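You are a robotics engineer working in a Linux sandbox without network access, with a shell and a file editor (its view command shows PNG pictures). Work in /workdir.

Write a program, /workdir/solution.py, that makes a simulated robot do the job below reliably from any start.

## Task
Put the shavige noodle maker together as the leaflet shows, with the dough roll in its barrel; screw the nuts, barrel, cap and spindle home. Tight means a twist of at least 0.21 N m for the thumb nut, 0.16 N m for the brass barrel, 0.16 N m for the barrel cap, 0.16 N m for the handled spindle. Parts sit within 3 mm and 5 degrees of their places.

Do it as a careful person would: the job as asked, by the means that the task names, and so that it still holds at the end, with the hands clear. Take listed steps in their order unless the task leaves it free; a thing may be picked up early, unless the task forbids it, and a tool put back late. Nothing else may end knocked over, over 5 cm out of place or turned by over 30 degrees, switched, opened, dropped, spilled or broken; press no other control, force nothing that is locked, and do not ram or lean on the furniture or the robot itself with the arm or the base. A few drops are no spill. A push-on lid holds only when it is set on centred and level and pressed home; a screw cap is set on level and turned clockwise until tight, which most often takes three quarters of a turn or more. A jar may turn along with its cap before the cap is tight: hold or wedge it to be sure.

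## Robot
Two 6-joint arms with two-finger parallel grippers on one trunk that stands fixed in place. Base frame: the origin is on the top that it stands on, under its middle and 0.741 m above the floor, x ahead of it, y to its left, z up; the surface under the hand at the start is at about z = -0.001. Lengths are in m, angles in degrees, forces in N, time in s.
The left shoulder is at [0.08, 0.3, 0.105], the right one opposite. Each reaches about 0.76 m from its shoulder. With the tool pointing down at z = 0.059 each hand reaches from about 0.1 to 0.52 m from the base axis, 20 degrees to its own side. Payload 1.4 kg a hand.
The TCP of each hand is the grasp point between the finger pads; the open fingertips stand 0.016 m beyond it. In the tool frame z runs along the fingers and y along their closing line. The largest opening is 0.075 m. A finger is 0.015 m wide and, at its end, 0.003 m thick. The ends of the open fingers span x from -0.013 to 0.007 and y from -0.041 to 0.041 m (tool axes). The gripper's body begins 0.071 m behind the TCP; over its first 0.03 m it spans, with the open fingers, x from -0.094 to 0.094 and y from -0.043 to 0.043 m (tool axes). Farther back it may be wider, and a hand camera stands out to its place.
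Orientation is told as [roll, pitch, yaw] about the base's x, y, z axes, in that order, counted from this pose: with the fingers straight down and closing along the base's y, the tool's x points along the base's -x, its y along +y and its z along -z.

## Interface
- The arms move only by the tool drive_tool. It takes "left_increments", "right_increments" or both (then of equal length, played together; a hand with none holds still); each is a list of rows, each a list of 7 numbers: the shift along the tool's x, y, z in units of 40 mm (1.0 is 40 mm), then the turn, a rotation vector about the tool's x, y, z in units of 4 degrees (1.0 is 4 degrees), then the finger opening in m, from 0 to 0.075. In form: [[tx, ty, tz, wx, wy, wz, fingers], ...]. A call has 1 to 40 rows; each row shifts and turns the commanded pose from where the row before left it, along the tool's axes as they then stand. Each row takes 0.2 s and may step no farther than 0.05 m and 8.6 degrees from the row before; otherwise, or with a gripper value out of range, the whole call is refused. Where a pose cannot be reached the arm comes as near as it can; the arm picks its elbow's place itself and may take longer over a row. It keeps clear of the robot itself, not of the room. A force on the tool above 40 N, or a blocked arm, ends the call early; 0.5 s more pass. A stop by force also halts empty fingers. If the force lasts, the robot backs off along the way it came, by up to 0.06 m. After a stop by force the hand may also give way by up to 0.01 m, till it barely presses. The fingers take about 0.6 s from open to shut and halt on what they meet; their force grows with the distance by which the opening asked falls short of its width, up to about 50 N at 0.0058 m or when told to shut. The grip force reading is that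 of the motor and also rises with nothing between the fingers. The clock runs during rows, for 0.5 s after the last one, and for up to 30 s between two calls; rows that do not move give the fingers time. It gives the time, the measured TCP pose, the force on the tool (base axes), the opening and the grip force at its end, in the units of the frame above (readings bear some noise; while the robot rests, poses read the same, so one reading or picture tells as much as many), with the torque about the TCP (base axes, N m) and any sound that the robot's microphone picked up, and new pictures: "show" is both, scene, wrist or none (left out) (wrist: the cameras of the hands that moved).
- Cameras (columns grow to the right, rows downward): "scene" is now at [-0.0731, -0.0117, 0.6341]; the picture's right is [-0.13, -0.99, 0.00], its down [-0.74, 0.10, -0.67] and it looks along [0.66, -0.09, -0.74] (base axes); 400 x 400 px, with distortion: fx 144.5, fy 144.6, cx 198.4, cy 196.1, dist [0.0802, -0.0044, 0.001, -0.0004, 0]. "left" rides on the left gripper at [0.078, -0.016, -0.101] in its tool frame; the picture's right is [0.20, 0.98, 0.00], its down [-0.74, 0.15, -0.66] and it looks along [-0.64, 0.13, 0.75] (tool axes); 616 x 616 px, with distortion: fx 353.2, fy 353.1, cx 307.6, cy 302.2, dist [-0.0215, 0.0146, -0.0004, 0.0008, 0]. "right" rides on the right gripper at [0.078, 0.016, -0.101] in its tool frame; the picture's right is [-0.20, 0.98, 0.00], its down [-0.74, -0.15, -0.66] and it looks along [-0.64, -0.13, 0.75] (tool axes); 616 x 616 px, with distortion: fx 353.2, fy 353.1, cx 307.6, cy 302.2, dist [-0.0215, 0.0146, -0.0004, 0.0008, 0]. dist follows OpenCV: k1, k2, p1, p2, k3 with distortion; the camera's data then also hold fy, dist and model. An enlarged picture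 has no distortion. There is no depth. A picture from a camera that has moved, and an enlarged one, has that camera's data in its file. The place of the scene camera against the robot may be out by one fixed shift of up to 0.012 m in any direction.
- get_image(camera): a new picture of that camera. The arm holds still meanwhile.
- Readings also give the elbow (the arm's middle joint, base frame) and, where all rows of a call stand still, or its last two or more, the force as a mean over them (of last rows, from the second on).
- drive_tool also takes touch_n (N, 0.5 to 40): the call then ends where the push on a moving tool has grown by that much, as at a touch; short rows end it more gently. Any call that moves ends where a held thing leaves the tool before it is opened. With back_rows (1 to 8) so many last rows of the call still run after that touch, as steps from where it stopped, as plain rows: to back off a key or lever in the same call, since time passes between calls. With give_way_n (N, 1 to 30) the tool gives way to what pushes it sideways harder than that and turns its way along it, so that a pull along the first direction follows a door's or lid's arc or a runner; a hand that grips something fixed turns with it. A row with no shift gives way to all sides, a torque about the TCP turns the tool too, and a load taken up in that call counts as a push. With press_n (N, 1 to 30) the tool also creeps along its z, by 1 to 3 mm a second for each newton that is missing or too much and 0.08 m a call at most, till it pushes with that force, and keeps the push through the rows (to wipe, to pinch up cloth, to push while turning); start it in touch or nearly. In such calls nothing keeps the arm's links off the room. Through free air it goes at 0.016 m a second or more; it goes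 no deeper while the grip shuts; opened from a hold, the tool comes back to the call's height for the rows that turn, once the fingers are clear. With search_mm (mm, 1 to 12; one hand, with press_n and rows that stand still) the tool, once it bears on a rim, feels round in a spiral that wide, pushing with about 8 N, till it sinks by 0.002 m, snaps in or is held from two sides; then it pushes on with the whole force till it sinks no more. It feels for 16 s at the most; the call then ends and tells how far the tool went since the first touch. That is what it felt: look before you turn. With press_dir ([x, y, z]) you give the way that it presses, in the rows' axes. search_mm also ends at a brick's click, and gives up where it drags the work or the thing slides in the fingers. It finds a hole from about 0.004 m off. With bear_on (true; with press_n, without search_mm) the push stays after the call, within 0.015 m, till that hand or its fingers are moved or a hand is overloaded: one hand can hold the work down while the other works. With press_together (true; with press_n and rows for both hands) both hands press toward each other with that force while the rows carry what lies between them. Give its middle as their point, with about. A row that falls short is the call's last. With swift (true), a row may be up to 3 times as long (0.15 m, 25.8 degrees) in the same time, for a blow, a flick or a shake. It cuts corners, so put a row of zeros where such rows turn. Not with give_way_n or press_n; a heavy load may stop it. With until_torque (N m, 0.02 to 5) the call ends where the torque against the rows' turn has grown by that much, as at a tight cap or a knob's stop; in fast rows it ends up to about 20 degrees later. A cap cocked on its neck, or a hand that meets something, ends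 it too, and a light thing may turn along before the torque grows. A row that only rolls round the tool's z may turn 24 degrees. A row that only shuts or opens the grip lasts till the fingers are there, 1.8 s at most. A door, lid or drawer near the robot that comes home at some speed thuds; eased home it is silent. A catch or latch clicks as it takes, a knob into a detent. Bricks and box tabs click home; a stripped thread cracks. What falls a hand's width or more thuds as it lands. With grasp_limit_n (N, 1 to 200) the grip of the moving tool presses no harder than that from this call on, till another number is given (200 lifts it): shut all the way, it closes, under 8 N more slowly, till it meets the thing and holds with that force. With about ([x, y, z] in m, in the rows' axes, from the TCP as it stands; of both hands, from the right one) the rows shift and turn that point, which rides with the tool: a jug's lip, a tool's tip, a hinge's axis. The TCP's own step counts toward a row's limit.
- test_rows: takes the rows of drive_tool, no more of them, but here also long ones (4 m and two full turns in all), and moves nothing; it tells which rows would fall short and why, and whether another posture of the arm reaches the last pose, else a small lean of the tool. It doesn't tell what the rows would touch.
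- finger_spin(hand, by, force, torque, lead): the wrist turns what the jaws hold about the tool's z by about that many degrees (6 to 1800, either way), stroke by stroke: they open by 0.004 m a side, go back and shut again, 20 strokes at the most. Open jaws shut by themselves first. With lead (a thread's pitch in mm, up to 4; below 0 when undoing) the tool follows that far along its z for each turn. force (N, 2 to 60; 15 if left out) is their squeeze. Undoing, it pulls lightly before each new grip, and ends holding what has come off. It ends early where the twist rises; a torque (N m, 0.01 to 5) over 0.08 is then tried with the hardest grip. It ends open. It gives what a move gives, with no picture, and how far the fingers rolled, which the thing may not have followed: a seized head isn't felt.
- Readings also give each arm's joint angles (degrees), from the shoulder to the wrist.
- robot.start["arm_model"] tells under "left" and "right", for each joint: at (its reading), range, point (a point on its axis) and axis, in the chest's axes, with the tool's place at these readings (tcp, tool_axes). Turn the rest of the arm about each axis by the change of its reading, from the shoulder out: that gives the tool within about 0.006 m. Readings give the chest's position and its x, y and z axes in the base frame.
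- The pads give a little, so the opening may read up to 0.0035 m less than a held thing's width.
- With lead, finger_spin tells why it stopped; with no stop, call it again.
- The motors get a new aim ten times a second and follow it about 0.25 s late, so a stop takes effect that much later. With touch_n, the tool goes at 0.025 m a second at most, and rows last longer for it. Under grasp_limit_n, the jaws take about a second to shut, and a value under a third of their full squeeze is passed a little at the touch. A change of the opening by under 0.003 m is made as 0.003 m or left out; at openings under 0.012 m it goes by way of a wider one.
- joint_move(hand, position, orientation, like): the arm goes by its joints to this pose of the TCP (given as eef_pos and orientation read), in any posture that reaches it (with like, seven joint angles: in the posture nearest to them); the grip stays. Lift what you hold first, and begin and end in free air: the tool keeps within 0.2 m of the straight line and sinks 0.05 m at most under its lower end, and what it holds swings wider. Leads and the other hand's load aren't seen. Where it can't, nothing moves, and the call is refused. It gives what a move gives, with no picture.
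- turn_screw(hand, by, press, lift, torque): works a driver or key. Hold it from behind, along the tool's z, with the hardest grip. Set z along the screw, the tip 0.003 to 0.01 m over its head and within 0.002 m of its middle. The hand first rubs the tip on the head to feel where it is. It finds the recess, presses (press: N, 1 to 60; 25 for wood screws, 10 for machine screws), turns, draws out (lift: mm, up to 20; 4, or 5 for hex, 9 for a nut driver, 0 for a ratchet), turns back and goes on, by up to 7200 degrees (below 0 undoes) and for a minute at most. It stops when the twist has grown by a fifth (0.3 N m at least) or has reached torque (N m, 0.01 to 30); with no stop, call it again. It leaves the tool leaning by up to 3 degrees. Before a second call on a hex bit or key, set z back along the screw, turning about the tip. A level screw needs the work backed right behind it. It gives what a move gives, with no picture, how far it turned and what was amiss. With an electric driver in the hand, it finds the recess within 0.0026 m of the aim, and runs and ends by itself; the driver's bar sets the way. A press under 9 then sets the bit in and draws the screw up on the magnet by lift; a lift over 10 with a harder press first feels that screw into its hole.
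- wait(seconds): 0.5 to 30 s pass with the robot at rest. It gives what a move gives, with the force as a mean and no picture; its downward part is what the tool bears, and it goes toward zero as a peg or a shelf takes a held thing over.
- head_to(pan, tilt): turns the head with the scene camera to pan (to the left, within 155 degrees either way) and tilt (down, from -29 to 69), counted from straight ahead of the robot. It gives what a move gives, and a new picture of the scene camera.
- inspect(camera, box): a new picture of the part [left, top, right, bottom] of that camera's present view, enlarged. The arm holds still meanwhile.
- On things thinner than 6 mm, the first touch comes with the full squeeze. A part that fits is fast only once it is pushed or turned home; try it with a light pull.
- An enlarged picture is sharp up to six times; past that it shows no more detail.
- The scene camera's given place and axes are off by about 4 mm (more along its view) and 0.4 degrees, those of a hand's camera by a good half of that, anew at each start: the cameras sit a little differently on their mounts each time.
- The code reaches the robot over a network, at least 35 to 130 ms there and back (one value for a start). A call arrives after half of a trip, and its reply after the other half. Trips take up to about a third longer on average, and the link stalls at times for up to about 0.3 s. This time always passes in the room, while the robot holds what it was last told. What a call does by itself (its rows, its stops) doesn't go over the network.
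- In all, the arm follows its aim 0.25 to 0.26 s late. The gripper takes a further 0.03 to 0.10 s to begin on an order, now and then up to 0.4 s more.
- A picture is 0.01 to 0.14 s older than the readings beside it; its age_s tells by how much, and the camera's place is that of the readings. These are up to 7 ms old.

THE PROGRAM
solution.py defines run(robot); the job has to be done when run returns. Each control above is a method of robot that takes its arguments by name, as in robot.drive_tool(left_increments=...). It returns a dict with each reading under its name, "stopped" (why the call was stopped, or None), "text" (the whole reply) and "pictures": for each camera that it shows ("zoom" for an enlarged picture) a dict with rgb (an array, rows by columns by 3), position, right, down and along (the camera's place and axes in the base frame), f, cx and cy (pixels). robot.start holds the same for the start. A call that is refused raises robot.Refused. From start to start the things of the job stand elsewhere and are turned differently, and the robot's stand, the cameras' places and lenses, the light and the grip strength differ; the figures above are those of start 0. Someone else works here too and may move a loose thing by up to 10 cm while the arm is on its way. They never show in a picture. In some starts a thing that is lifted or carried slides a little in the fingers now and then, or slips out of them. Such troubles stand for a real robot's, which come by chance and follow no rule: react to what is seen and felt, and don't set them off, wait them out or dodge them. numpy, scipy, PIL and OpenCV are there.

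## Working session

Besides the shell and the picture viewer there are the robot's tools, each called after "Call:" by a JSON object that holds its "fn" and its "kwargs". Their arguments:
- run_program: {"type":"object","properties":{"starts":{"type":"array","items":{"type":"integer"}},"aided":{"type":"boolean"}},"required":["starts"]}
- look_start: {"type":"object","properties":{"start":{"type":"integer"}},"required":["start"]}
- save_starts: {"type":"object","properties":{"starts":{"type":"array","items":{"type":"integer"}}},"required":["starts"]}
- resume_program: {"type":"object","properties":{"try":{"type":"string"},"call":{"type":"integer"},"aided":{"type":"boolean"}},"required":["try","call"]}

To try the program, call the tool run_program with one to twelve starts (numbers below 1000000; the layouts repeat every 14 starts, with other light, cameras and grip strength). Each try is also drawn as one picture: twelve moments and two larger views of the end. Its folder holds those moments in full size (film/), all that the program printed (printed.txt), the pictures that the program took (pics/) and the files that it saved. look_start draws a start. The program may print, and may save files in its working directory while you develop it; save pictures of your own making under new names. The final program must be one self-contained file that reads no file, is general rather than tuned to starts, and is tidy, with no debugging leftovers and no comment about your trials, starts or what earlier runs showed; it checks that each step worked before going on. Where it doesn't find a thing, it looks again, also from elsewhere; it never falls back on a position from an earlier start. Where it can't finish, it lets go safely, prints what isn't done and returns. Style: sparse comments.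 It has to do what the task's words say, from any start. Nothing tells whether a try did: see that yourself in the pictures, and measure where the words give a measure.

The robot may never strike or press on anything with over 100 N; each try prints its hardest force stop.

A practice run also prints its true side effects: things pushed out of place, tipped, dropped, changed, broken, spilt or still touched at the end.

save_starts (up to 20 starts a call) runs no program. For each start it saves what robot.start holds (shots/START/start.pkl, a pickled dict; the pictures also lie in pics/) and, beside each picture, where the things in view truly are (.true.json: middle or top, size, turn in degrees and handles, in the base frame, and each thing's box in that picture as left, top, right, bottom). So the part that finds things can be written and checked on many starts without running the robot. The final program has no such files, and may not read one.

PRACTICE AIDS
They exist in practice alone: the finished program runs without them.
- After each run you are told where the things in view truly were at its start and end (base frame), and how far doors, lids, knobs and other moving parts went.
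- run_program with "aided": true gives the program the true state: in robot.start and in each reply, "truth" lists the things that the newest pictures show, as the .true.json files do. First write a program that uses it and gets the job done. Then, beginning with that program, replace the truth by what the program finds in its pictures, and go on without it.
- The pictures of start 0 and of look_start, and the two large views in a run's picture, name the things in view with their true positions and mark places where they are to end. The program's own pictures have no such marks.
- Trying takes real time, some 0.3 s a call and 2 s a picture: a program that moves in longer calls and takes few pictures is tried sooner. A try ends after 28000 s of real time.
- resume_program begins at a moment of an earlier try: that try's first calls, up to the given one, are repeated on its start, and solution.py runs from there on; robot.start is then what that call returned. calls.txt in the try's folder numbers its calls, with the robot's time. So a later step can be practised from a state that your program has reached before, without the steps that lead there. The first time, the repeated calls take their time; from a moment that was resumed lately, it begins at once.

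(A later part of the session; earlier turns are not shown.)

```bash
cd /workdir && cat dev/n_screw.py dev/o_job.py
```

```text
from m_hands import *

# Squeeze for running a thread down (N) and the twist that it is tightened with (N m).
THREADS = {"nut": (25, 0.46), "barrel": (20, 0.6), "cap": (15, 0.6), "spindle": (50, 0.6)}
TURN = 2 * np.pi


class Arc:
    """A hand that turns about an upright axis, between two headings."""

    def __init__(self, arm, band, lean, low, high):
        self.arm, self.band, self.lean, self.low, self.high = arm, band, lean, low, high
        self.pivot, self.opening = None, min(band[2] * MM + GAP + 2 * MM, OPEN)

    @property
    def yaw(self):
        middle = (self.low + self.high) / 2
        return middle + wrap(heading(np.cross(self.arm.tool[:3, 1], Z)) - middle)

    def tool(self, yaw):
        return shifted(grasp(self.band, yaw, self.lean), self.pivot)

    def sweep(self, end, pace, pitch=0.0, **options):
        start = self.yaw
        yaws = np.linspace(start, end, int(abs(end - start) / (5 * DEG)) + 2)[1:]
        tools = shifted(self.tool(yaws), np.outer((yaws - start) / TURN * pitch, Z))
        stopped = self.arm.follow(self.arm.chain.inverse(tools), pace, not pitch, **options)
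        self.pivot = self.pivot + (self.yaw - start) / TURN * pitch * Z
        return stopped

    def strain(self, goal):
        """Wind the hand on by small steps against a thread that is home; gives the largest twist."""
        arm, start, most = self.arm, self.yaw, 0.0
        for yaw in np.arange(start - 4 * DEG, max(start - 34 * DEG, self.low - DEG), -4 * DEG):
            arm.follow([arm.chain.inverse(self.tool(yaw))], free=False)
            most = max(most, (arm.torque + np.cross(arm.tool[:3, 3] - self.pivot, arm.force))[2])
            if most > goal:
                break
        return most


class Screwing(Hands):
    """Running the threads down and tightening them."""

    def gauge(self, arm, part, guide, spin):
        """Measure a part on the work; tells whether it shows there."""
        place = inv(self.base.pose) @ part.pose
        view = self.look(arm, around([part, guide], 0.012))
        self.track_work(guide, view, 2.5)
        part.pose, spin = self.base.pose @ place, spin * (part.kind == "spindle")
        guesses = part.pose @ frame(R=rot(np.outer(np.arange(-spin, spin + 1, 6) * DEG, Z)))
        fit = self.match(part, view, spread((1.2, 1.2, 4), (2, 2, 4 * (part.kind in PERIODS))), guesses)
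        if fit.score < 0.45:
            cocked = self.match(part, view, spread((3, 3, 6), (8, 8, 4 * (part.kind in PERIODS))),
                                np.vstack([guesses, shifted(guesses, 0.012 * Z)]), thorough=True)
            fit = cocked if cocked.score > max(fit.score + 0.1, 0.5) else fit
        self.debug("gauge", view, [part], fit)
        part.sure = fit.score > 0.35
        if part.sure:
            part.pose = fit.pose
        return part.sure

    def arcs(self, part, seat):
        """For each arm and lean, the longest run of headings over which the hand can turn about the part."""
        band, arcs = BANDS[part.kind][0], []
        for arm in self.arms:
            yaws = heading(seat[:3, 3] - arm.chain.points[0]) + np.arange(-130, 131, 5) * DEG
            for lean in np.arange(0, 51, 5) * DEG:
                arc, able = Arc(arm, band, lean, 0, 0), np.ones(len(yaws), bool)
                for arc.pivot in (seat[:3, 3], part.pose[:3, 3]):
                    q = arm.chain.inverse(arc.tool(yaws))
                    able &= arm.chain.margin(q - arm.offsets) > 4 * DEG
                    able[able] = self.clearance(arm, q[able], arm.hull.hand(arc.opening), [part], True) > 1.5 * MM
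                runs, count = ndimage.label(able)
                if count:
                    arc.low, arc.high = yaws[runs == np.bincount(runs[able]).argmax()][[0, -1]]
                if arc.high - arc.low > 70 * DEG:
                    arcs.append(arc)
        if not arcs:
            raise Trouble("no hand can turn the %s" % part.kind)
        return arcs

    def embrace(self, arc, yaw, part, guide, seat):
        """Set the open fingers around a part on the work."""
        arm, place = arc.arm, apply(inv(self.base.pose), np.r_[seat[:2, 3], part.pose[2, 3]])
        self.make_way(arm)
        arm.opening = arc.opening
        self.travel(arm, self.escape(arm, arc.tool(yaw), 3)[-1])
        self.track_work(guide, self.look(arm, around([part, guide], 0.012)), 2.5)
        arc.pivot = apply(self.base.pose, place)
        self.close_in(arm, arc.tool(yaw), 3)

    def tighten(self, arc, kind, pitch):
        """One slow stroke with the hardest grip; tells whether the thread took the full twist."""
        arc.arm.shut(50)
        while arc.yaw > arc.low + 15 * DEG and arc.sweep(arc.low + 10 * DEG, 0.7, pitch, until_torque=0.25):
            twist = arc.strain(THREADS[kind][1])
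            self.log("strain", kind, twist, arc.yaw / DEG)
            if twist > 0.8 * THREADS[kind][1]:
                return True
        return False

    def wind(self, part, guide, seat, pitch, height):
        """Screw a round part home, stroke by stroke."""
        arc = max(self.arcs(part, seat), key=lambda a: a.high - a.low - a.lean)
        arm, left, tight = arc.arm, height / pitch * TURN, False
        self.log("wind", part.kind, arm.side, arc.lean / DEG, arc.low / DEG, arc.high / DEG)
        self.embrace(arc, (arc.low + arc.high) / 2, part, guide, seat)
        while not tight and left > -TURN:
            arc.sweep(arc.high, 3, swift=True)
            if left > 70 * DEG:
                arm.shut(THREADS[part.kind][0])
                if arc.sweep(max(arc.low, arc.high - left + 45 * DEG), 2.5, pitch, swift=True, until_torque=0.2):
                    tight = self.tighten(arc, part.kind, pitch)
            else:
                tight = self.tighten(arc, part.kind, pitch)
            left -= max(arc.high - arc.yaw, 20 * DEG)
            self.log("stroke", left / DEG, arm.width / MM, (apply(arm.tool, PAD) - arc.pivot) / MM, arm.force, arm.torque)
            if not -5 < arm.width / MM - arc.band[2] < 3:
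                raise Trouble("the fingers lost the %s" % part.kind)
            arm.open(arc.opening)
            part.pose[2, 3] = arc.pivot[2]
        self.withdraw(arm)
        return arm, tight

    def crank(self, arm, part, pitch, turn):
        """Push the spindle's handle round with the shut fingers, till it stiffens or has turned that far."""
        pivot, handle = part.pose[:3, 3].copy(), heading(part.pose[:3, 0])
        outward = heading(pivot - arm.chain.points[0])
        first = outward + wrap(handle + 90 * DEG - outward, np.pi) + np.pi

        def tools(angles, lean):
            axes, sunk = grip_axes(outward, lean), np.maximum(first - angles - 70 * DEG, 0) / TURN * pitch
            return frame(pivot + np.c_[0.04 * np.cos(angles), 0.04 * np.sin(angles), 0.062 - sunk] - axes @ PAD, axes)

        marks = first - turn - 70 * DEG + np.r_[1980:150:-30, 150:-1:-12.5] * DEG
        marks = np.r_[first, marks[marks < first - 25 * DEG]]
        for lean in np.arange(30, 61, 5) * DEG:
            if arm.chain.margin(arm.chain.inverse(tools(marks, lean)) - arm.offsets).min() > 4 * DEG:
                break
        arm.opening = 0.0
        self.close_in(arm, tools(marks, lean)[0], 3)
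        for start, end in zip(marks, marks[1:]):
            arm.follow(arm.chain.inverse(tools(np.linspace(start, end, 4)[1:], lean)), 0.4, False)
            lag = wrap(heading(apply(arm.tool, PAD) - pivot) - end)
            done = max(first - end - lag - 70 * DEG, 0)
            part.pose = frame(pivot - Z * done / TURN * pitch, rot(Z * (handle - done)))
            self.log("crank", done / DEG, lag / DEG, arm.force)
            if lag > 15 * DEG:
                break
        arm.follow(arm.chain.inverse(tools(end + lag + np.array([10, 25]) * DEG, lean)), 0.4)
        self.withdraw(arm)

    def wrench(self, part, guide, seat, pitch):
        """Tighten the spindle with the fingers astride its handle."""
        def grip(arc):
            handle = arc.low + 25 * DEG + (heading(part.pose[:3, 0]) - arc.low - 25 * DEG) % np.pi
            return min(handle - 5 * DEG, arc.high), handle - arc.high

        arc = min(self.arcs(part, seat),
                  key=lambda a: a.lean + max(grip(a)[1], 0) + max(70 * DEG + a.low - grip(a)[0], 0))
        yaw, askew = grip(arc)
        self.log("wrench", arc.arm.side, arc.lean / DEG, arc.low / DEG, arc.high / DEG, yaw / DEG, askew / DEG)
        if askew > 62 * DEG:
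            return None, False
        arc.opening = OPEN
        self.embrace(arc, yaw, part, guide, seat)
        tight = self.tighten(arc, "spindle", pitch)
        askew = np.arcsin(np.clip((arc.arm.width - 0.019) / 0.03, 0, 0.8))
        part.pose = frame(arc.pivot, rot(Z * (arc.yaw + askew)))
        self.log("wrenched", tight, arc.yaw / DEG, arc.arm.width / MM)
        arc.arm.open(OPEN)
        self.withdraw(arc.arm)
        return arc.arm, tight

    def screw(self, arm, part, guide, place, pitch):
        tight = False
        for attempt in range(7):
            seat = self.base.pose @ place
            height = part.pose[2, 3] - seat[2, 3]
            self.log("height", height / MM)
            if tight and height < 2.2 * MM:
                return
            if part.kind != "spindle":
                arm, tight = self.wind(part, guide, seat, pitch, height)
            elif height > 3 * MM or attempt % 2 == 0:
                self.crank(arm, part, pitch, max(height / pitch * TURN, 110 * DEG))
            else:
                turner, tight = self.wrench(part, guide, seat, pitch)
                arm = turner or arm
            if not self.gauge(arm, part, guide, 90):
                break
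        raise Trouble("the %s does not screw home" % part.kind)
from n_screw import *

# In the leaflet's order: the part, the one it is sighted against, the height of its seat over the base,
# the heights over that seat at which it enters and is let go, and the pitch of its thread (mm).
STEPS = ([("cup", "base", 12, 4, 0, 0)] + 3 * [("leg", "base", 12, 83, 0, 0)] + [("collar", "base", 72, 23, 0, 0)]
         + 3 * [("nut", "base", 80, 15, 7.5, 1.25)]
         + [("sieve", "collar", 88, 4, 0, 0), ("barrel", "collar", 80, 20, 6, 3), ("dough", "barrel", 100, 55, 33, 0),
            ("piston", "barrel", 136, 19, 0, 0), ("cap", "barrel", 143, 12, 9, 3), ("spindle", "cap", 164, 20, 16, 4)])


class Job(Screwing):
    """The whole assembly, step by step."""

    def __init__(self, robot):
        super().__init__(robot)
        self.done, self.part, self.place = 0, None, None

    def prepare(self):
        """Find the base, calibrate the arms on it and find the parts."""
        for _ in range(2):
            self.things, self.built, self.sightings, self.scene_fix = list(self.plates), [], [], np.eye(4)
            self.plan = self.overview(Plan(self.camera(None)[:3, 3], self.table))
            self.take_stock(self.plan, ["base"])
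            self.map_clutter()
            self.seek(["base"], afresh=False)
            self.sight_base(None, self.plan, spread(8, 2))
            for arm in self.arms:
                self.make_way(arm)
                self.calibrate(arm)
            if all(arm.ready for arm in self.arms):
                break
        self.things = self.plates + self.built
        self.plan.pose, self.plan.table = self.scene_fix @ self.plan.pose, self.table
        self.take_stock(self.plan, LOOKS)
        self.map_clutter()
        self.seek(BANDS, afresh=False)

    def goal(self, kind, seat, mouth, let_go):
        poses = shifted(seat, Z * (let_go + 3 * MM)) @ spins(120 if kind == "collar" else 10)
        station = self.station(kind, poses, mouth + 0.007 - let_go, [self.part])
        if kind == "spindle":
            outward = np.array([heading(seat[:3, 3] - arm.chain.points[0]) for arm in self.arms])
            askew = wrap(heading(poses[:, :3, 0].T) - outward[:, None] - 25 * DEG, np.pi)
            twisted = np.max([np.roll(station.costs, k, 1) for k in range(4)], 0)
            return Station(poses, twisted + (askew[..., None] / (30 * DEG)) ** 4)
        if kind in ("leg", "collar", "nut"):
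            # The thin studs can only be sighted from well above.
            leans = np.arccos(-self.holds[kind].tools[:, 2, 2].clip(-1, 1))
            return Station(poses, station.costs + (np.maximum(leans - 25 * DEG, 0) / (6 * DEG)) ** 2)
        return station

    def fetch(self, kind, height, mouth, let_go):
        """Get a part into a hand that can fit it, and choose its place on the base; gives the arm."""
        self.place = None
        for _ in range(7):
            for thing in [t for t in self.things if not t.sure and t not in self.built]:
                self.lose(thing)
            self.seek([kind])
            parts = [t for t in self.things if t.kind == kind and t not in self.built]
            seats = [self.base.pose @ shifted(T, Z * height) for T in (STUDS if LOOKS[kind][0] > 1 else [np.eye(4)])]
            taken = [t.pose[:3, 3] for t in self.built if t.kind == kind]
            seats = [seat for seat in seats if all(norm(seat[:3, 3] - spot) > 0.02 for spot in taken)]
            starts, goals = [self.rest(p, p.pose) for p in parts], [self.goal(kind, s, mouth, let_go) for s in seats]
            costs = np.minimum([[(start.best + goal.best).min() for goal in goals] for start in starts], 50)
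            i, j = min(zip(*linear_sum_assignment(costs)), key=lambda ij: (parts[ij[0]] is not self.part, costs[ij]))
            side, hold, station = self.next_move(parts[i], starts[i], goals[j])
            arm, self.part, parts[i].pose = self.arms[side], parts[i], starts[i].pose(side, hold)
            self.pick(arm, self.part, hold)
            if station is goals[j]:
                self.place = inv(self.base.pose) @ shifted(station.pose(side, hold), -Z * (let_go + 3 * MM))
                return arm
            self.set_down(arm, station.pose(side, hold))
        raise Trouble("the %s does not come to hand" % kind)

    def off_seat(self):
        return inv(self.base.pose @ self.place) @ self.part.pose

    def confirm(self, arm, guide, rest):
        """Gives the arm that sees the part in its place, at most that high over its seat; looks twice if need be."""
        part, expected = self.part, inv(self.base.pose) @ self.part.pose
        for slant in (50 * DEG, 25 * DEG):
            arm = arm or self.hover(part.centre, slant)
            part.pose = self.base.pose @ expected
            if arm and self.gauge(arm, part, guide, 90):
                off, loose = self.off_seat(), 3 if part in self.built or part.kind == "dough" else 1
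                self.log("off seat", part.kind, off[:3, 3] / MM, tilt(off) / DEG)
                if max(norm(off[:2, 3]), off[2, 3] - rest) < 2.5 * MM * loose and tilt(off) < 4 * DEG * loose:
                    return arm
            arm = None
        return None

    def step(self, kind, guide, *sizes):
        height, mouth, let_go, pitch = np.multiply(sizes, MM)
        guide, rest, arm = next(t for t in self.built if t.kind == guide), let_go * (pitch > 0), None
        self.shift(self.built, self.level())
        if self.place is not None and norm(self.off_seat()[:2, 3]) < 0.02:
            if self.part not in self.built:
                self.part.pose = self.base.pose @ shifted(self.place, Z * rest)
            arm = self.confirm(None, guide, rest)
        del self.built[self.done + 1:]
        if not arm:
            arm = self.fetch(kind, height, mouth, let_go)
            self.insert(arm, guide, self.base.pose @ self.place, mouth, let_go)
            self.part.pose = self.base.pose @ shifted(self.place, Z * rest)
            arm = self.confirm(arm, guide, rest)
            if not arm:
                self.place = None
                raise Trouble("the %s does not sit right" % kind)
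            self.part.pose[2, 3] += rest - pitch / 12 * (kind == "spindle") - self.off_seat()[2, 3]
        self.built.append(self.part)
        if pitch:
            self.screw(arm, self.part, guide, self.place, pitch)
        if kind != "spindle":
            self.part.pose = self.base.pose @ self.place
        self.done, self.part, self.place, self.shunned = self.done + 1, None, None, []

    def put_away(self, arm):
        part, side = arm.load, self.arms.index(arm)
        for tilts in ((0, 90) if part.kind != "spindle" else (90,), (0, 180)):
            station = min(self.stops(part, tilts), key=lambda s: s.best[side, part.hold] + 3 * tilt(s.poses[0]))
            if station.best[side, part.hold] < np.inf:
                return self.set_down(arm, station.pose(side, part.hold))
        return self.set_down(arm, part.source)

    def find_work(self):
        """Look for the base, with all that is on it, from above."""
        plan = self.glance(self.base.pose[:3, 3])
        if plan:
            solids = [Group(t.solids, inv(self.base.pose) @ t.pose) for t in self.built]
            guesses = self.level() @ frame(R=rot(np.outer(np.arange(-56, 57, 8) * DEG, Z)))
            fit = locate(solids, guesses, spread((40, 40, 1), (0.3, 0.3, 4)), [plan], keep=6)
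            self.log("work", fit.score, gap(self.base.pose, fit.pose) / TWIST)
            if fit.score > 0.4:
                self.shift(self.built, fit.pose)

    def recover(self):
        """Empty the hands, back them off and make sure of where the work stands."""
        for arm in self.arms:
            if arm.load and not grips(arm, arm.load, arm.load.width):
                arm.unload()
            if arm.gape and not arm.load:
                arm.open(arm.gape)
            if self.clearance(arm, arm.q[None], self.hand(arm), [arm.load]) < 0.01:
                self.withdraw(arm)
            if arm.load:
                self.put_away(arm)
        if self.built and not self.base.sure:
            self.find_work()

    def persist(self, tries, action, *args):
        for attempt in range(1, tries + 1):
            try:
                if attempt > 1:
                    self.recover()
                return action(*args)
            except (Trouble, ValueError, self.robot.Refused) as trouble:
                self.log("TROUBLE", trouble)
                if attempt == tries:
                    raise

    def raise_hands(self):
        for arm in self.arms:
            over = arm.chain.points[0] * (1, 1, 0) + (0.32, 0, 0.27)
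            arm.follow([arm.chain.inverse(frame(over, grip_axes(0, 35 * DEG)))])

    def clear_hands(self):
        for arm in self.arms:
            if arm.load or arm.gape:
                raise Trouble("the %s hand still holds on" % arm.side)
            self.park(arm)

    def assemble(self):
        self.persist(2, self.raise_hands)
        self.persist(3, self.prepare)
        self.save("0")
        for step in STEPS:
            self.log("STEP", self.done, step[0])
            self.persist(7, self.step, *step)
            self.save(str(self.done))


def run(robot):
    job = Job(robot)
    for stage in (job.assemble, lambda: job.persist(4, job.clear_hands)):
        try:
            stage()
        except (Trouble, ValueError, robot.Refused) as trouble:
            print("Stopped: %s." % trouble)
    if job.done < len(STEPS):
        print("Not done: %s." % ", ".join(step[0] for step in STEPS[job.done:]))
    else:
        print("The noodle maker is put together.")
```

```bash
cd /workdir && cat dev/i_sight.py dev/j_find.py dev/k_survey.py
```

```text
from h_bench import *


def around(things, margin):
    points = np.vstack([apply(thing.pose, thing.skin[::5]) for thing in things])
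    return np.vstack([points + margin * axis for axis in np.vstack([np.eye(3), -np.eye(3)])])


def in_line(eye, a, b):
    rays = np.array([a.centre, b.centre]) - eye
    return norm(unit(rays[0]) - unit(rays[1])) < ((a.reach, b.reach) / norm(rays, axis=1)).sum()


class Sight(Bench):
    """Measuring things with the cameras, and the arms' errors with them."""

    def __init__(self, robot):
        super().__init__(robot)
        self.built, self.sightings, self.fingers = [], [], {}

    @property
    def base(self):
        return self.built[0]

    def match(self, thing, view, prior, guesses=(), anchor=None, thorough=False):
        """Fit a thing near any of the guesses or, without them, from where it is thought to be; nothing is moved."""
        eye = view.pose[:3, 3]
        view = view.behind([(t.solids, t.pose) for t in self.things if t is not thing and in_line(eye, t, thing)])
        if not len(guesses):
            return Fit(thing.solids, thing.pose if anchor is None else anchor, prior, [view], start=thing.pose)
        scale = view.f / norm(thing.centre - eye) * np.sqrt(prior[:2, :2].max())
        fit = locate(thing.solids, guesses, prior, [view], int(np.clip(scale / 7, 2, 8)))
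        return shake(thing.solids, fit, prior, view) if thorough else fit

    def shift(self, things, pose):
        change = pose @ inv(things[0].pose)
        for thing in things:
            thing.pose = change @ thing.pose

    def viewpoints(self, arm, point, near, far, lowest, count=600, leans=(-20, 45)):
        """Joint angles from which the hand's camera has the point well in its picture."""
        rng = np.random.default_rng(1)
        yaw = heading(point - arm.chain.points[0]) + rng.uniform(-110, 110, count) * DEG
        axes = grip_axes(yaw, rng.uniform(*leans, count) * DEG) @ rot(np.outer(rng.uniform(-30, 30, count) * DEG, X))
        seen = apply(arm.mount, np.outer(rng.uniform(near, far, count), unit(np.array([0, -0.42, 1]))))
        poses = frame(point - np.einsum("nij,nj->ni", axes, seen), axes)
        q = arm.chain.inverse(poses[poses[:, 2, 3] > self.table + lowest])
        q = q[arm.chain.margin(q) > 7 * DEG]
        return q[self.clearance(arm, q, self.hand(arm), [arm.load]) >= self.FAR]

    def sight_base(self, arm, view, prior):
        pose, ray = self.base.pose, unit(self.base.centre - view.pose[:3, 3])
        guesses = [nudged(pose, np.r_[far * ray, roll * ray] * np.sqrt(np.diag(prior)))
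                   for far in range(-2, 3) for roll in range(-2, 3)]
        fit = self.match(self.base, view, prior, guesses, thorough=True)
        self.debug("base", view, [self.base], fit)
        if fit.score < 0.5 or fit.seen < 0.4:
            return False
        scatter = inv(fit.info + inv(spread(30, 10))) + spread(0.4, 0.15)
        self.sightings.append((arm, arm.links + arm.sag if arm else None, inv(self.camera(arm)) @ fit.pose,
                               inv(np.linalg.cholesky(scatter))))
        self.reconcile()
        return True

    def sight_fingers(self, arm):
        view = self.look(arm, apply(arm.tool, np.array(box((-25, 12), (-50, 50), (-15, 22))) * MM))
        view.screens, tip = [], arm.tool @ frame(TIP)
        fit = locate([Group(*body) for body in gripper(frame(-TIP), arm.width)[:2]], [tip], spread(3, 0.2), [view])
        self.log("fingers", fit.score, apply(inv(tip), fit.pose[:3, 3]) / MM)
        if fit.score > 0.5:
            self.fingers.setdefault(arm, []).append(apply(inv(view.pose), fit.pose[:3, 3]))

    def reconcile(self):
        """Solve for the poses of base, scene camera and arms, the joints' offsets and the cameras' mounts."""
        arm_sizes = [np.array([12, 5, 3, 0.4, 0.8, 0.5]) * TWIST, np.array([0, 0.4, 0.6, 2.5, 2, 2]) * DEG,
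                     np.array([2.3, 2, 2.5, 0.2, 0.2, 0.2]) * TWIST]
        sizes = np.array([(30, 30, 30, 0, 0, 6) * TWIST, (6, 6, 6, 0.3, 0.3, 0.3) * TWIST] + 2 * arm_sizes)
        base, scene = frame(self.base.pose[:3, 3], rot(Z * heading(self.base.pose[:3, 0]))), camera_pose(self.lens)

        def misses(x):
            twists = x.reshape(sizes.shape) * sizes
            self.base.pose, self.scene_fix = nudged(base, twists[0]), nudged(scene, twists[1]) @ inv(scene)
            for arm, (stand, offsets, mount) in zip(self.arms, (twists[2:5], twists[5:])):
                arm.offsets, arm.mount = offsets, nudged(arm.given_mount, mount)
                arm.chain.stand = nudged(frame(arm.chain.points[0]), stand) @ frame(-arm.chain.points[0])
            cameras = {None: iter([self.scene_fix @ scene] * len(self.sightings))}
            for arm in {s[0] for s in self.sightings} - {None}:
                q = np.array([s[1] for s in self.sightings if s[0] is arm]) + arm.offsets
                cameras[arm] = iter(arm.chain.forward(q) @ arm.mount)
            errors = [weight @ gap(self.base.pose, next(cameras[arm]) @ seen)
                      for arm, _, seen, weight in self.sightings]
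            return np.concatenate([x] + [e / (1 + e @ e / 60) ** 0.25 for e in errors]
                                  + [(apply(arm.mount, np.median(tips, 0)) - TIP) / (0.3 * MM)
                                     for arm, tips in self.fingers.items()])

        left = misses(least_squares(misses, np.zeros(sizes.size), method="lm", xtol=1e-4).x)
        self.log("reconcile", left[48:48 + 6 * len(self.sightings)].reshape(-1, 6).std(0), self.base.pose[:3, 3] / MM)
        self.table = self.base.pose[2, 3]
        for plate, arm in zip(self.plates, self.arms):
            plate.pose = arm.chain.stand @ frame(arm.chain.points[0] * (1, 1, 0))

    def calibrate(self, arm):
        choices = self.viewpoints(arm, self.base.centre - 0.02 * Z, 0.21, 0.5, 0.15, 1500)
        visited, good = [], 0
        while good < 8 and len(visited) < min(14, len(choices)):
            novelty = norm(choices[:, None] - (visited or [arm.q]), axis=2).min(1)
            visited.append(choices[novelty.argmax() if visited else novelty.argmin()])
            try:
                self.travel(arm, arm.within(visited[-1]))
            except Blocked:
                continue
            if len(self.fingers.get(arm, ())) < 5:
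                self.sight_fingers(arm)
            shift = 13 if good < 2 else 6
            view = self.look(arm, around([self.base], 2.5 * shift * MM))
            good += self.sight_base(arm, view, spread(shift, shift / 3.3))
        arm.ready = good >= 4
        self.log(arm.side, "offsets", arm.offsets / DEG, "mount", gap(arm.given_mount, arm.mount)[:3] / MM)
from i_sight import *

# Number, colour of the main body and least score of a fit, in the order of the search.
LOOKS = {"base": (1, "grey", 0.5), "saucer": (1, "blue", 0.3), "collar": (1, "warm", 0.4), "barrel": (1, "warm", 0.5),
         "cap": (1, "warm", 0.5), "holder": (1, "warm", 0.45), "spindle": (1, "warm", 0.28), "leg": (3, "warm", 0.55),
         "piston": (1, "warm", 0.71), "cup": (1, "grey", 0.6), "dough": (1, "pale", 0.7), "sieve": (1, "grey", 0.72),
         "nut": (3, "grey", 0.68)}
# The tilts, other than upright, at which a part can lie on the table.
TILTS = {"cup": (90, 180), "leg": (90,), "collar": (180,), "nut": (47, 90, 180), "sieve": (90, 180),
         "barrel": (94, 180), "dough": (90,), "piston": (90, 142, 180), "cap": (90, 136, 180), "spindle": (90,)}
FLAT = ("plate", "saucer")
STALE = 0.6
LEAST = {"spindle": 0.35}


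def resting(kind, tilt, yaw):
    R = rot(Z * yaw * DEG) @ rot(Y * tilt * DEG) @ rot(Z * 90 * DEG * (kind == "spindle"))
    return frame(-Z * (SKINS[kind] @ R[2]).min(), R)


def headings(kind, tilt, step):
    return range(0, 360 if tilt % 180 else PERIODS.get(kind, 1), step)


class Plan(View):
    """Pictures taken from one place, redrawn as if the camera looked straight down, a millimetre to the pixel."""

    CORNER = np.array([-0.03, -1.0])
    SIZE = (800, 2000)

    def __init__(self, eye, table):
        self.table, self.pose = table, frame(eye, np.array([Y, X, -Z]).T)
        self.f, self.centre = (eye[2] - table) / MM, (eye[:2] - self.CORNER)[::-1] / MM
        self.wipe()

    def wipe(self):
        self.rgb, self.fresh = np.zeros(self.SIZE + (3,), np.uint8), np.ones(self.SIZE, bool)
        self.valid, self.own = np.zeros((2,) + self.SIZE, bool)
        return self

    def paste(self, view, clear):
        square = np.float32([(0, 0), (1, 0), (1, 1), (0, 1)]) * 20 + len(view.rgb) / 2
        warp = cv2.getPerspectiveTransform(square, np.float32(self.project(view.on_plane(square, self.table))))
        inside = cv2.warpPerspective(np.full(view.rgb.shape[:2], 255, np.uint8), warp, self.SIZE[::-1]) == 255
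        new = inside & clear & ~self.valid
        ahead = self.on_plane(np.argwhere(new)[:, ::-1], self.table) - view.pose[:3, 3]
        new[new] = ahead @ view.pose[:3, 2] > 0
        self.rgb[new], self.valid[new] = cv2.warpPerspective(view.rgb, warp, self.SIZE[::-1])[new], True

    def finish(self):
        """Sort the pixels by how they differ from the bare table around them."""
        View.__init__(self, self.rgb, self.f, self.centre, self.pose, valid=ndimage.binary_erosion(self.valid, None, 3))
        tones = cv2.transform(np.log(cv2.GaussianBlur(np.float32(self.rgb), (0, 0), 1.0) + 6),
                              np.array([(1 / 3, 1 / 3, 1 / 3), (1, 0, -1), (0.5, -1, 0.5)]))
        tones -= np.median(tones[::4, ::4][self.valid[::4, ::4]], 0)
        for blur, limit in ((20, 0.4), (8, 0.2)):
            bare = np.float32(self.valid & (abs(tones) < (limit, 0.15, 0.08)).all(2))[::4, ::4]
            ground = cv2.GaussianBlur(tones[::4, ::4] * bare[..., None], (0, 0), blur)
            tones -= cv2.resize(ground / (cv2.GaussianBlur(bare, (0, 0), blur)[..., None] + 0.02), self.SIZE[::-1])
        light, warmth, tint = np.moveaxis(tones * self.valid[..., None], 2, 0)
        self.colours = {"warm": warmth > 0.42, "blue": warmth < -0.14, "grey": (warmth < 0.42) & (abs(tint) < 0.25),
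                        "pale": (light > 0.12) & (warmth < 0.42) & (abs(tint) < 0.25)}
        self.covered = (light > 0.25) | (light < -0.8) | (abs(warmth) > 0.25) | (abs(tint) > 0.2)
        self.rims = cv2.morphologyEx(np.uint8(self.covered | (light > 0.16)), cv2.MORPH_CLOSE, np.ones((5, 5))) > 0
        solid = cv2.dilate(np.uint8(self.rims), np.ones((4, 4)))[::4, ::4]
        solid = np.uint8(ndimage.binary_fill_holes(np.pad(solid, ((0, 40), (0, 0)), "edge")))
        core = cv2.morphologyEx(solid, cv2.MORPH_OPEN, np.ones((33, 33)))
        self.core, self.large = (cv2.resize(mask[:-40], self.SIZE[::-1]) > 0
                                 for mask in (core, cv2.dilate(core, np.ones((15, 15))) & solid))
        return self

    def at(self, mask, points):
        u, v = np.moveaxis(np.round(self.project(points)).astype(int), -1, 0)
        return mask[np.clip(v, 0, self.SIZE[0] - 1), np.clip(u, 0, self.SIZE[1] - 1)]

    def where(self, test, height=0):
        """The pixels whose rays, at that height over the table, pass a test."""
        points = self.on_plane(np.mgrid[2:self.SIZE[1]:4, 2:self.SIZE[0]:4].T, self.table + height)
        return cv2.resize(255 * np.uint8(test(points.reshape(-1, 3))).reshape(len(points), -1), self.SIZE[::-1]) == 255

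    def mark_fresh(self, first):
        """Mark where a part may have come to lie since the first overview."""
        if self.pose is first.pose:
            change = np.subtract(*(np.log(cv2.GaussianBlur(np.float32(p.rgb), (0, 0), 1.5) + 6) for p in (self, first)))
            change -= np.median(change[::4, ::4][(self.valid & first.valid)[::4, ::4]], 0)
            self.fresh = cv2.morphologyEx(np.uint8(abs(change).max(2) > 0.09), cv2.MORPH_CLOSE, np.ones((11, 11))) > 0
            self.fresh |= first.own
        else:
            for height in (0, 0.012, 0.025):
                self.fresh &= self.where(lambda points: first.at(first.own | ~first.rims, points), height)

    def silhouette(self, things, margin):
        mask = np.zeros(self.SIZE, np.uint8)
        for thing in things:
            thickness = 2 * margin + 16 * (thing.kind == "plate")
            for hull in HULLS[thing.kind]:
                rim = cv2.convexHull(np.int32(self.project(apply(thing.pose, hull)) + 0.5))
                cv2.polylines(cv2.fillConvexPoly(mask, rim, 1), [rim], True, 1, thickness)
        return mask > 0

    def sweep(self, solids, pose, shifts):
        """How well the outline of a body lies on edges, for each of the level shifts."""
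        bare = copy.copy(self)
        bare.valid = np.broadcast_to(True, self.SIZE)
        line, maps = Outline(solids, shifted(pose, shifts.mean(0)), bare), self.edge_maps(3)
        steps, score = np.float32(shifts - shifts.mean(0))[:, :2].T, np.zeros(len(shifts))
        for points, keep in ((30, len(shifts)), (200, len(shifts) // 20 + 20)):
            pick, best = slice(None, None, len(line.weights) // points + 1), np.argsort(-score)[:keep]
            where = np.float32(line.flow[pick, :, :2]) @ steps[:, best] + np.float32(line.pixels[pick, :, None])
            u, v = np.moveaxis(np.int32(where / 3 + 1.5), 1, 0)
            hits = maps.take((line.bins[pick, None] * maps.shape[1] + v) * maps.shape[2] + u, mode="clip")
            score[:] = 0
            score[best] = line.weights[pick] @ hits / (line.weights[pick].sum() + 0.1)
        return score

    def candidates(self, kind, known, tumbled):
        """Fits of that kind of thing wherever its colour shows, the best first."""
        colour, solids, eye = LOOKS[kind][1], SHAPES[kind], self.pose[:3, 3]
        supports = FLAT + ("base",) * tumbled
        free = self.valid & ~self.large & ~self.silhouette([t for t in known if t.kind not in supports], 2)
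        mask, showing = self.colours[colour] & free, self.covered | self.colours["pale"]
        stray = showing & free & ~self.silhouette(known, 3)
        tinted, anything = (np.where(free, np.float32(m), 0.6) for m in (mask, showing))
        body, skin = (p[::len(p) // 60 + 1] for p in (solids[0].skin(6 * MM), SKINS[kind]))

        def likeness(pose, shifts=np.zeros(3)):
            a, b, c = (self.at(m, apply(pose, p) + shifts[..., None, :]).mean(-1)
                       for m, p in ((tinted, body), (anything, skin), (self.fresh, skin)))
            return (np.minimum(1, a / 0.55) * (np.minimum(1, b / 0.85) ** 2 if colour == "warm" else 1)
                    * np.interp(c, (0.25, 0.6), (STALE, 1)))

        spots, starts = 3 * np.argwhere(ndimage.binary_dilation(mask[::3, ::3], None, 7 if kind in PERIODS else 2)), []
        for tilt in (0,) + TILTS.get(kind, ())[:9 if tumbled else kind in ("barrel", "spindle")]:
            for yaw in headings(kind, tilt, 8):
                rest = shifted(resting(kind, tilt, yaw), Z * self.table)
                middle = apply(rest, skin.mean(0))
                shifts = self.on_plane(spots[:, ::-1], middle[2]) - middle
                tiles = spots // (400 if kind == "base" else 200 if tilt or kind in PERIODS else 100) @ [1, 8]
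                for group in (shifts[tiles == tile] for tile in np.unique(tiles)):
                    score = self.sweep(solids, rest, group)
                    score[score > 0] *= likeness(rest, group[score > 0])
                    for _ in range(3):
                        starts.append((score.max(), shifted(rest, group[score.argmax()])))
                        score[norm(group - group[score.argmax()], axis=1) < 0.012] = 0
        fits = []
        for _, start in sorted(starts, key=lambda s: -s[0])[:60]:
            thing = Thing(kind, start)
            if len(fits) > 24 or any(norm(gap(start, f.pose) / TWIST) < 9 for f in fits):
                continue
            view = self.behind([(t.solids, t.pose) for t in known if t.kind not in FLAT and in_line(eye, t, thing)])
            turn = 6 * (kind in PERIODS or abs(start[2, 2]) < 0.9)
            prior = spread(9 if kind == "base" else (4, 4, 2), (1.5, 1.5, turn))
            fit = Fit(solids, start, prior, [view], (3, 2, 1.4, 0.8))
            thing.pose = fit.pose
            rim = self.silhouette([thing], 4) & ~self.silhouette([thing], 2)
            fit.score *= likeness(fit.pose) * min(1, fit.seen / 0.6) * min(1, 1.2 - stray[rim].sum() / (rim.sum() + 1))
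            fit.score *= 1 if start[2, 2] > 0.9 else 0.95
            fits.append(fit)
        return sorted(fits, key=lambda fit: -fit.score)
from j_find import *


class Survey(Sight):
    """Finding the parts, and mapping whatever else stands on the table."""

    def __init__(self, robot):
        super().__init__(robot)
        self.plan, self.refuted, self.last_seen = None, [], {}

    def park(self, arm, outward=128):
        posture = np.array([-outward, 32, 38, 80, 90, 0]) * DEG
        if abs(arm.q - posture).max() > 6 * DEG:
            self.travel(arm, posture)

    def make_way(self, arm):
        self.park(self.other(arm))

    def unshaded(self, plan, holder=None):
        """The pixels that the robot itself does not hide."""
        mask, rays = np.ones(plan.SIZE, np.uint8), unit(np.array(box(*[(-1, 0, 1)] * 3), float))
        groups = [(POLE[:2] if holder is None else POLE, 0.012)]
        for arm in self.arms:
            *links, hand = arm.hull.balls(arm.q, arm.hull.hand(arm.width))
            groups += [(link, 0.014) for link in (links[:3] if arm is holder else links)]
            groups += [] if arm is holder else [(hand[::-3], 0.018)]
        for balls, margin in groups:
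            for rim in balls[:, None, :3] + (balls[:, None, 3:] + margin) * rays:
                if rim[:, 2].max() < plan.pose[2, 3] - 0.02:
                    cv2.fillConvexPoly(mask, cv2.convexHull(np.int32(plan.project(rim))), 0)
        return mask > 0

    def overview(self, plan):
        """Piece the table together from the scene camera while the arms stand aside."""
        cells = plan.on_plane(np.mgrid[5:plan.SIZE[1]:10, 5:plan.SIZE[0]:10].T.reshape(-1, 2), self.table)
        pixels, size = self.raw_pixels(None, cells), len(self.lens["rgb"])
        reach = np.min([norm(cells - arm.chain.points[0], axis=1) for arm in self.arms], 0)
        wanted, tiles = (reach < 0.76) & (abs(pixels / size - 0.5).max(1) < 0.49), pixels // (size / 6.4) @ [1, 8]
        for inward in (None, *self.arms):
            for arm in sorted(self.arms, key=lambda a: a is inward):
                self.park(arm, -45 if arm is inward else 128)
            clear = self.unshaded(plan)
            todo = wanted & (clear & ~plan.valid)[5::10, 5::10].ravel()
            for tile in np.unique(tiles[todo]):
                if (todo & (tiles == tile)).sum() > 8:
                    plan.paste(self.look(None, cells[todo & (tiles == tile)]), clear)
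        return plan.finish()

    def hover(self, point, slant):
        """Bring the nearer hand that gets there to where it sees the point from about that far off the vertical."""
        for arm in sorted(self.arms, key=lambda a: (not a.ready, norm(a.chain.points[0] - point))):
            self.make_way(arm)
            arm.opening = OPEN
            choices = self.viewpoints(arm, point, 0.24 - 0.08 * slant, 0.42 - 0.15 * slant, 0.12)
            if len(choices):
                eyes = (arm.chain.forward(choices) @ arm.mount)[:, :3, 3]
                self.travel(arm, choices[abs(np.arccos(unit(eyes - point)[:, 2]) - slant).argmin()])
                return arm
        return None

    def glance(self, place):
        """The table around a place, from above."""
        point = np.r_[place[:2], self.table]
        arm = self.hover(point, 0)
        if not arm:
            return None
        view = self.look(arm, point + np.array(box((-0.17, 0.17), (-0.17, 0.17), (0,))))
        plan = Plan(view.pose[:3, 3], self.table)
        plan.paste(view, self.unshaded(plan, arm) & plan.where(view.sees))
        return plan.finish()

    def missing(self, kinds):
        return [kind for kind in kinds if sum(t.kind == kind for t in self.things) < LOOKS[kind][0]]

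    def lose(self, thing):
        self.things.remove(thing)
        self.refuted.append(thing)
        self.last_seen[thing.kind] = thing.centre

    def identify(self, thing, views):
        """Try a part in each way that it can lie, and keep the pose that the views agree on best."""
        point, options = thing.centre, []
        ground = self.table + 0.012 * (norm(point[:2] - self.base.pose[:2, 3]) < 0.082)
        for tilt in (0,) + TILTS[thing.kind]:
            poses = [resting(thing.kind, tilt, yaw) for yaw in headings(thing.kind, tilt, 10)]
            poses = [shifted(pose, np.r_[(point - apply(pose, thing.middle))[:2], ground]) for pose in poses]
            for view in views:
                fit = self.match(thing, view, spread((8, 8, 3), (2, 2, 5 * (len(poses) > 1))), poses, thorough=True)
                fits = [fit if other is view else self.match(thing, other, spread(2, 2), [fit.pose]) for other in views]
                options.append((sum(f.evidence for f in fits), fit.pose))
        thing.evidence, thing.pose = max(options, key=lambda option: option[0], default=(0, thing.pose))
        self.log("identify", thing.kind, thing.evidence, thing.centre / MM, np.arccos(thing.pose[2, 2]) / DEG, np.array([o[0] for o in options]).round())

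    def examine(self, thing):
        """Take two close looks at what seems to be a part."""
        ball, views = thing.centre + (thing.reach + 0.028) * np.vstack([np.eye(3), -np.eye(3)]), []
        for slant in (10 * DEG, 45 * DEG):
            arm = self.hover(thing.centre, slant)
            if arm:
                views.append(self.look(arm, ball))
                self.debug("examined", views[-1], [thing], Fit(thing.solids, thing.pose, spread(1, 1), views[-1:]))
        self.identify(thing, views)

    def take_stock(self, plan, kinds):
        for kind in self.missing(kinds):
            found, lost = [], [t.centre for t in self.refuted if t.kind == kind]
            for fit in plan.candidates(kind, self.things, bool(lost)):
                thing = Thing(kind, fit.pose)
                doubts = sum(norm(centre - thing.centre) < 0.015 for centre in lost)
                if kind == "spindle" and fit.pose[2, 2] > 0.9:
                    feet = [apply(t.pose, 6 * MM * Z) for t in self.things if t.kind == "holder"]
                    if feet and norm(feet[0][:2] - thing.centre[:2]) < 0.02:
                        thing.pose[:3, 3] = feet[0]
                    else:
                        doubts += 3
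                found.append((fit.score * 0.8 ** doubts / (STALE if lost else 1), thing))
            tried = []
            for score, thing in sorted(found, key=lambda f: -f[0]):
                if (score < LOOKS[kind][2] or len(tried) > 2 or not self.missing([kind])
                        or any(norm(t.centre - thing.centre) < 0.02 for t in self.things + tried if t.kind == kind)):
                    continue
                self.log("found", kind, score, thing.centre / MM, thing.pose[:3, 2])
                if lost:
                    self.examine(thing)
                if lost and thing.evidence < 9:
                    tried.append(thing)
                else:
                    self.admit(thing, 4 if lost else 11)
            self.refuted += tried
        self.debug_plan(plan)

    def admit(self, thing, margin):
        self.things.append(thing)
        self.plan.own |= self.plan.silhouette([thing], margin)
        thing.evidence = 0
        if thing.kind == "base":
            self.built.append(thing)
            self.table = self.plan.table = thing.pose[2, 3]

    def map_clutter(self):
        """Distances to all else that the overview shows: small things are taken as low, large ones as leaning back."""
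        plan, known = self.plan, self.plan.own | self.plan.silhouette(self.plates, 11)
        small = ndimage.binary_fill_holes(plan.rims & ~known & ~plan.large) & ~known
        small = cv2.morphologyEx(np.uint8(small), cv2.MORPH_OPEN, np.ones((9, 9))) > 0
        self.corner = np.r_[plan.CORNER, self.table]
        cells = self.corner + self.CELL * np.moveaxis(np.mgrid[:100, :250, :40], 0, -1)
        heights = cells[..., 2] - self.table
        depth = self.CELL * plan.at(plan.core, cells[:, :, :1]).cumsum(0)
        standing = np.logical_and.accumulate(plan.at(plan.large | ~plan.valid, cells), 2) & (heights < 2.5 * depth)
        taken = standing | plan.at(small, cells) & (heights < 0.045) & ~plan.at(known, cells[:, :, :1])
        taken[-1] = True
        self.clutter = np.float32(ndimage.distance_transform_edt(~taken) - 0.4) * self.CELL

    def seek(self, kinds, afresh=True):
        """Look for what is missing over the whole table, then from the hands: where it was lost, and place by place."""
        near = [self.last_seen[kind] for kind in self.missing(kinds) if kind in self.last_seen]
        blind = [scale * thing.centre for thing in self.built[:1] for scale in (1.35, 1)]
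        blind += [(0.14, -0.42), (0.14, 0.42), (0.1, 0)]
        grid = [(x, y) for x in (0.45, 0.25, 0.6, 0.06) for y in (-0.12, -0.36, 0.12, -0.6, 0.36, 0.6)]
        for count, place in enumerate([None] * afresh + near + blind + grid):
            if not self.missing(kinds):
                return
            plan = self.overview(copy.copy(self.plan).wipe()) if place is None else self.glance(place)
            if plan:
                if near:
                    plan.mark_fresh(self.plan)
                self.take_stock(plan, kinds if near else LOOKS)
                for thing in sorted(self.refuted, key=lambda t: -t.evidence):
                    if thing.evidence > max(9 - count, 4.5) and thing.kind in self.missing(kinds):
                        self.admit(thing, 4)
                self.map_clutter()
        if self.missing(kinds):
            raise Trouble("no %s is to be found" % self.missing(kinds)[0])
```

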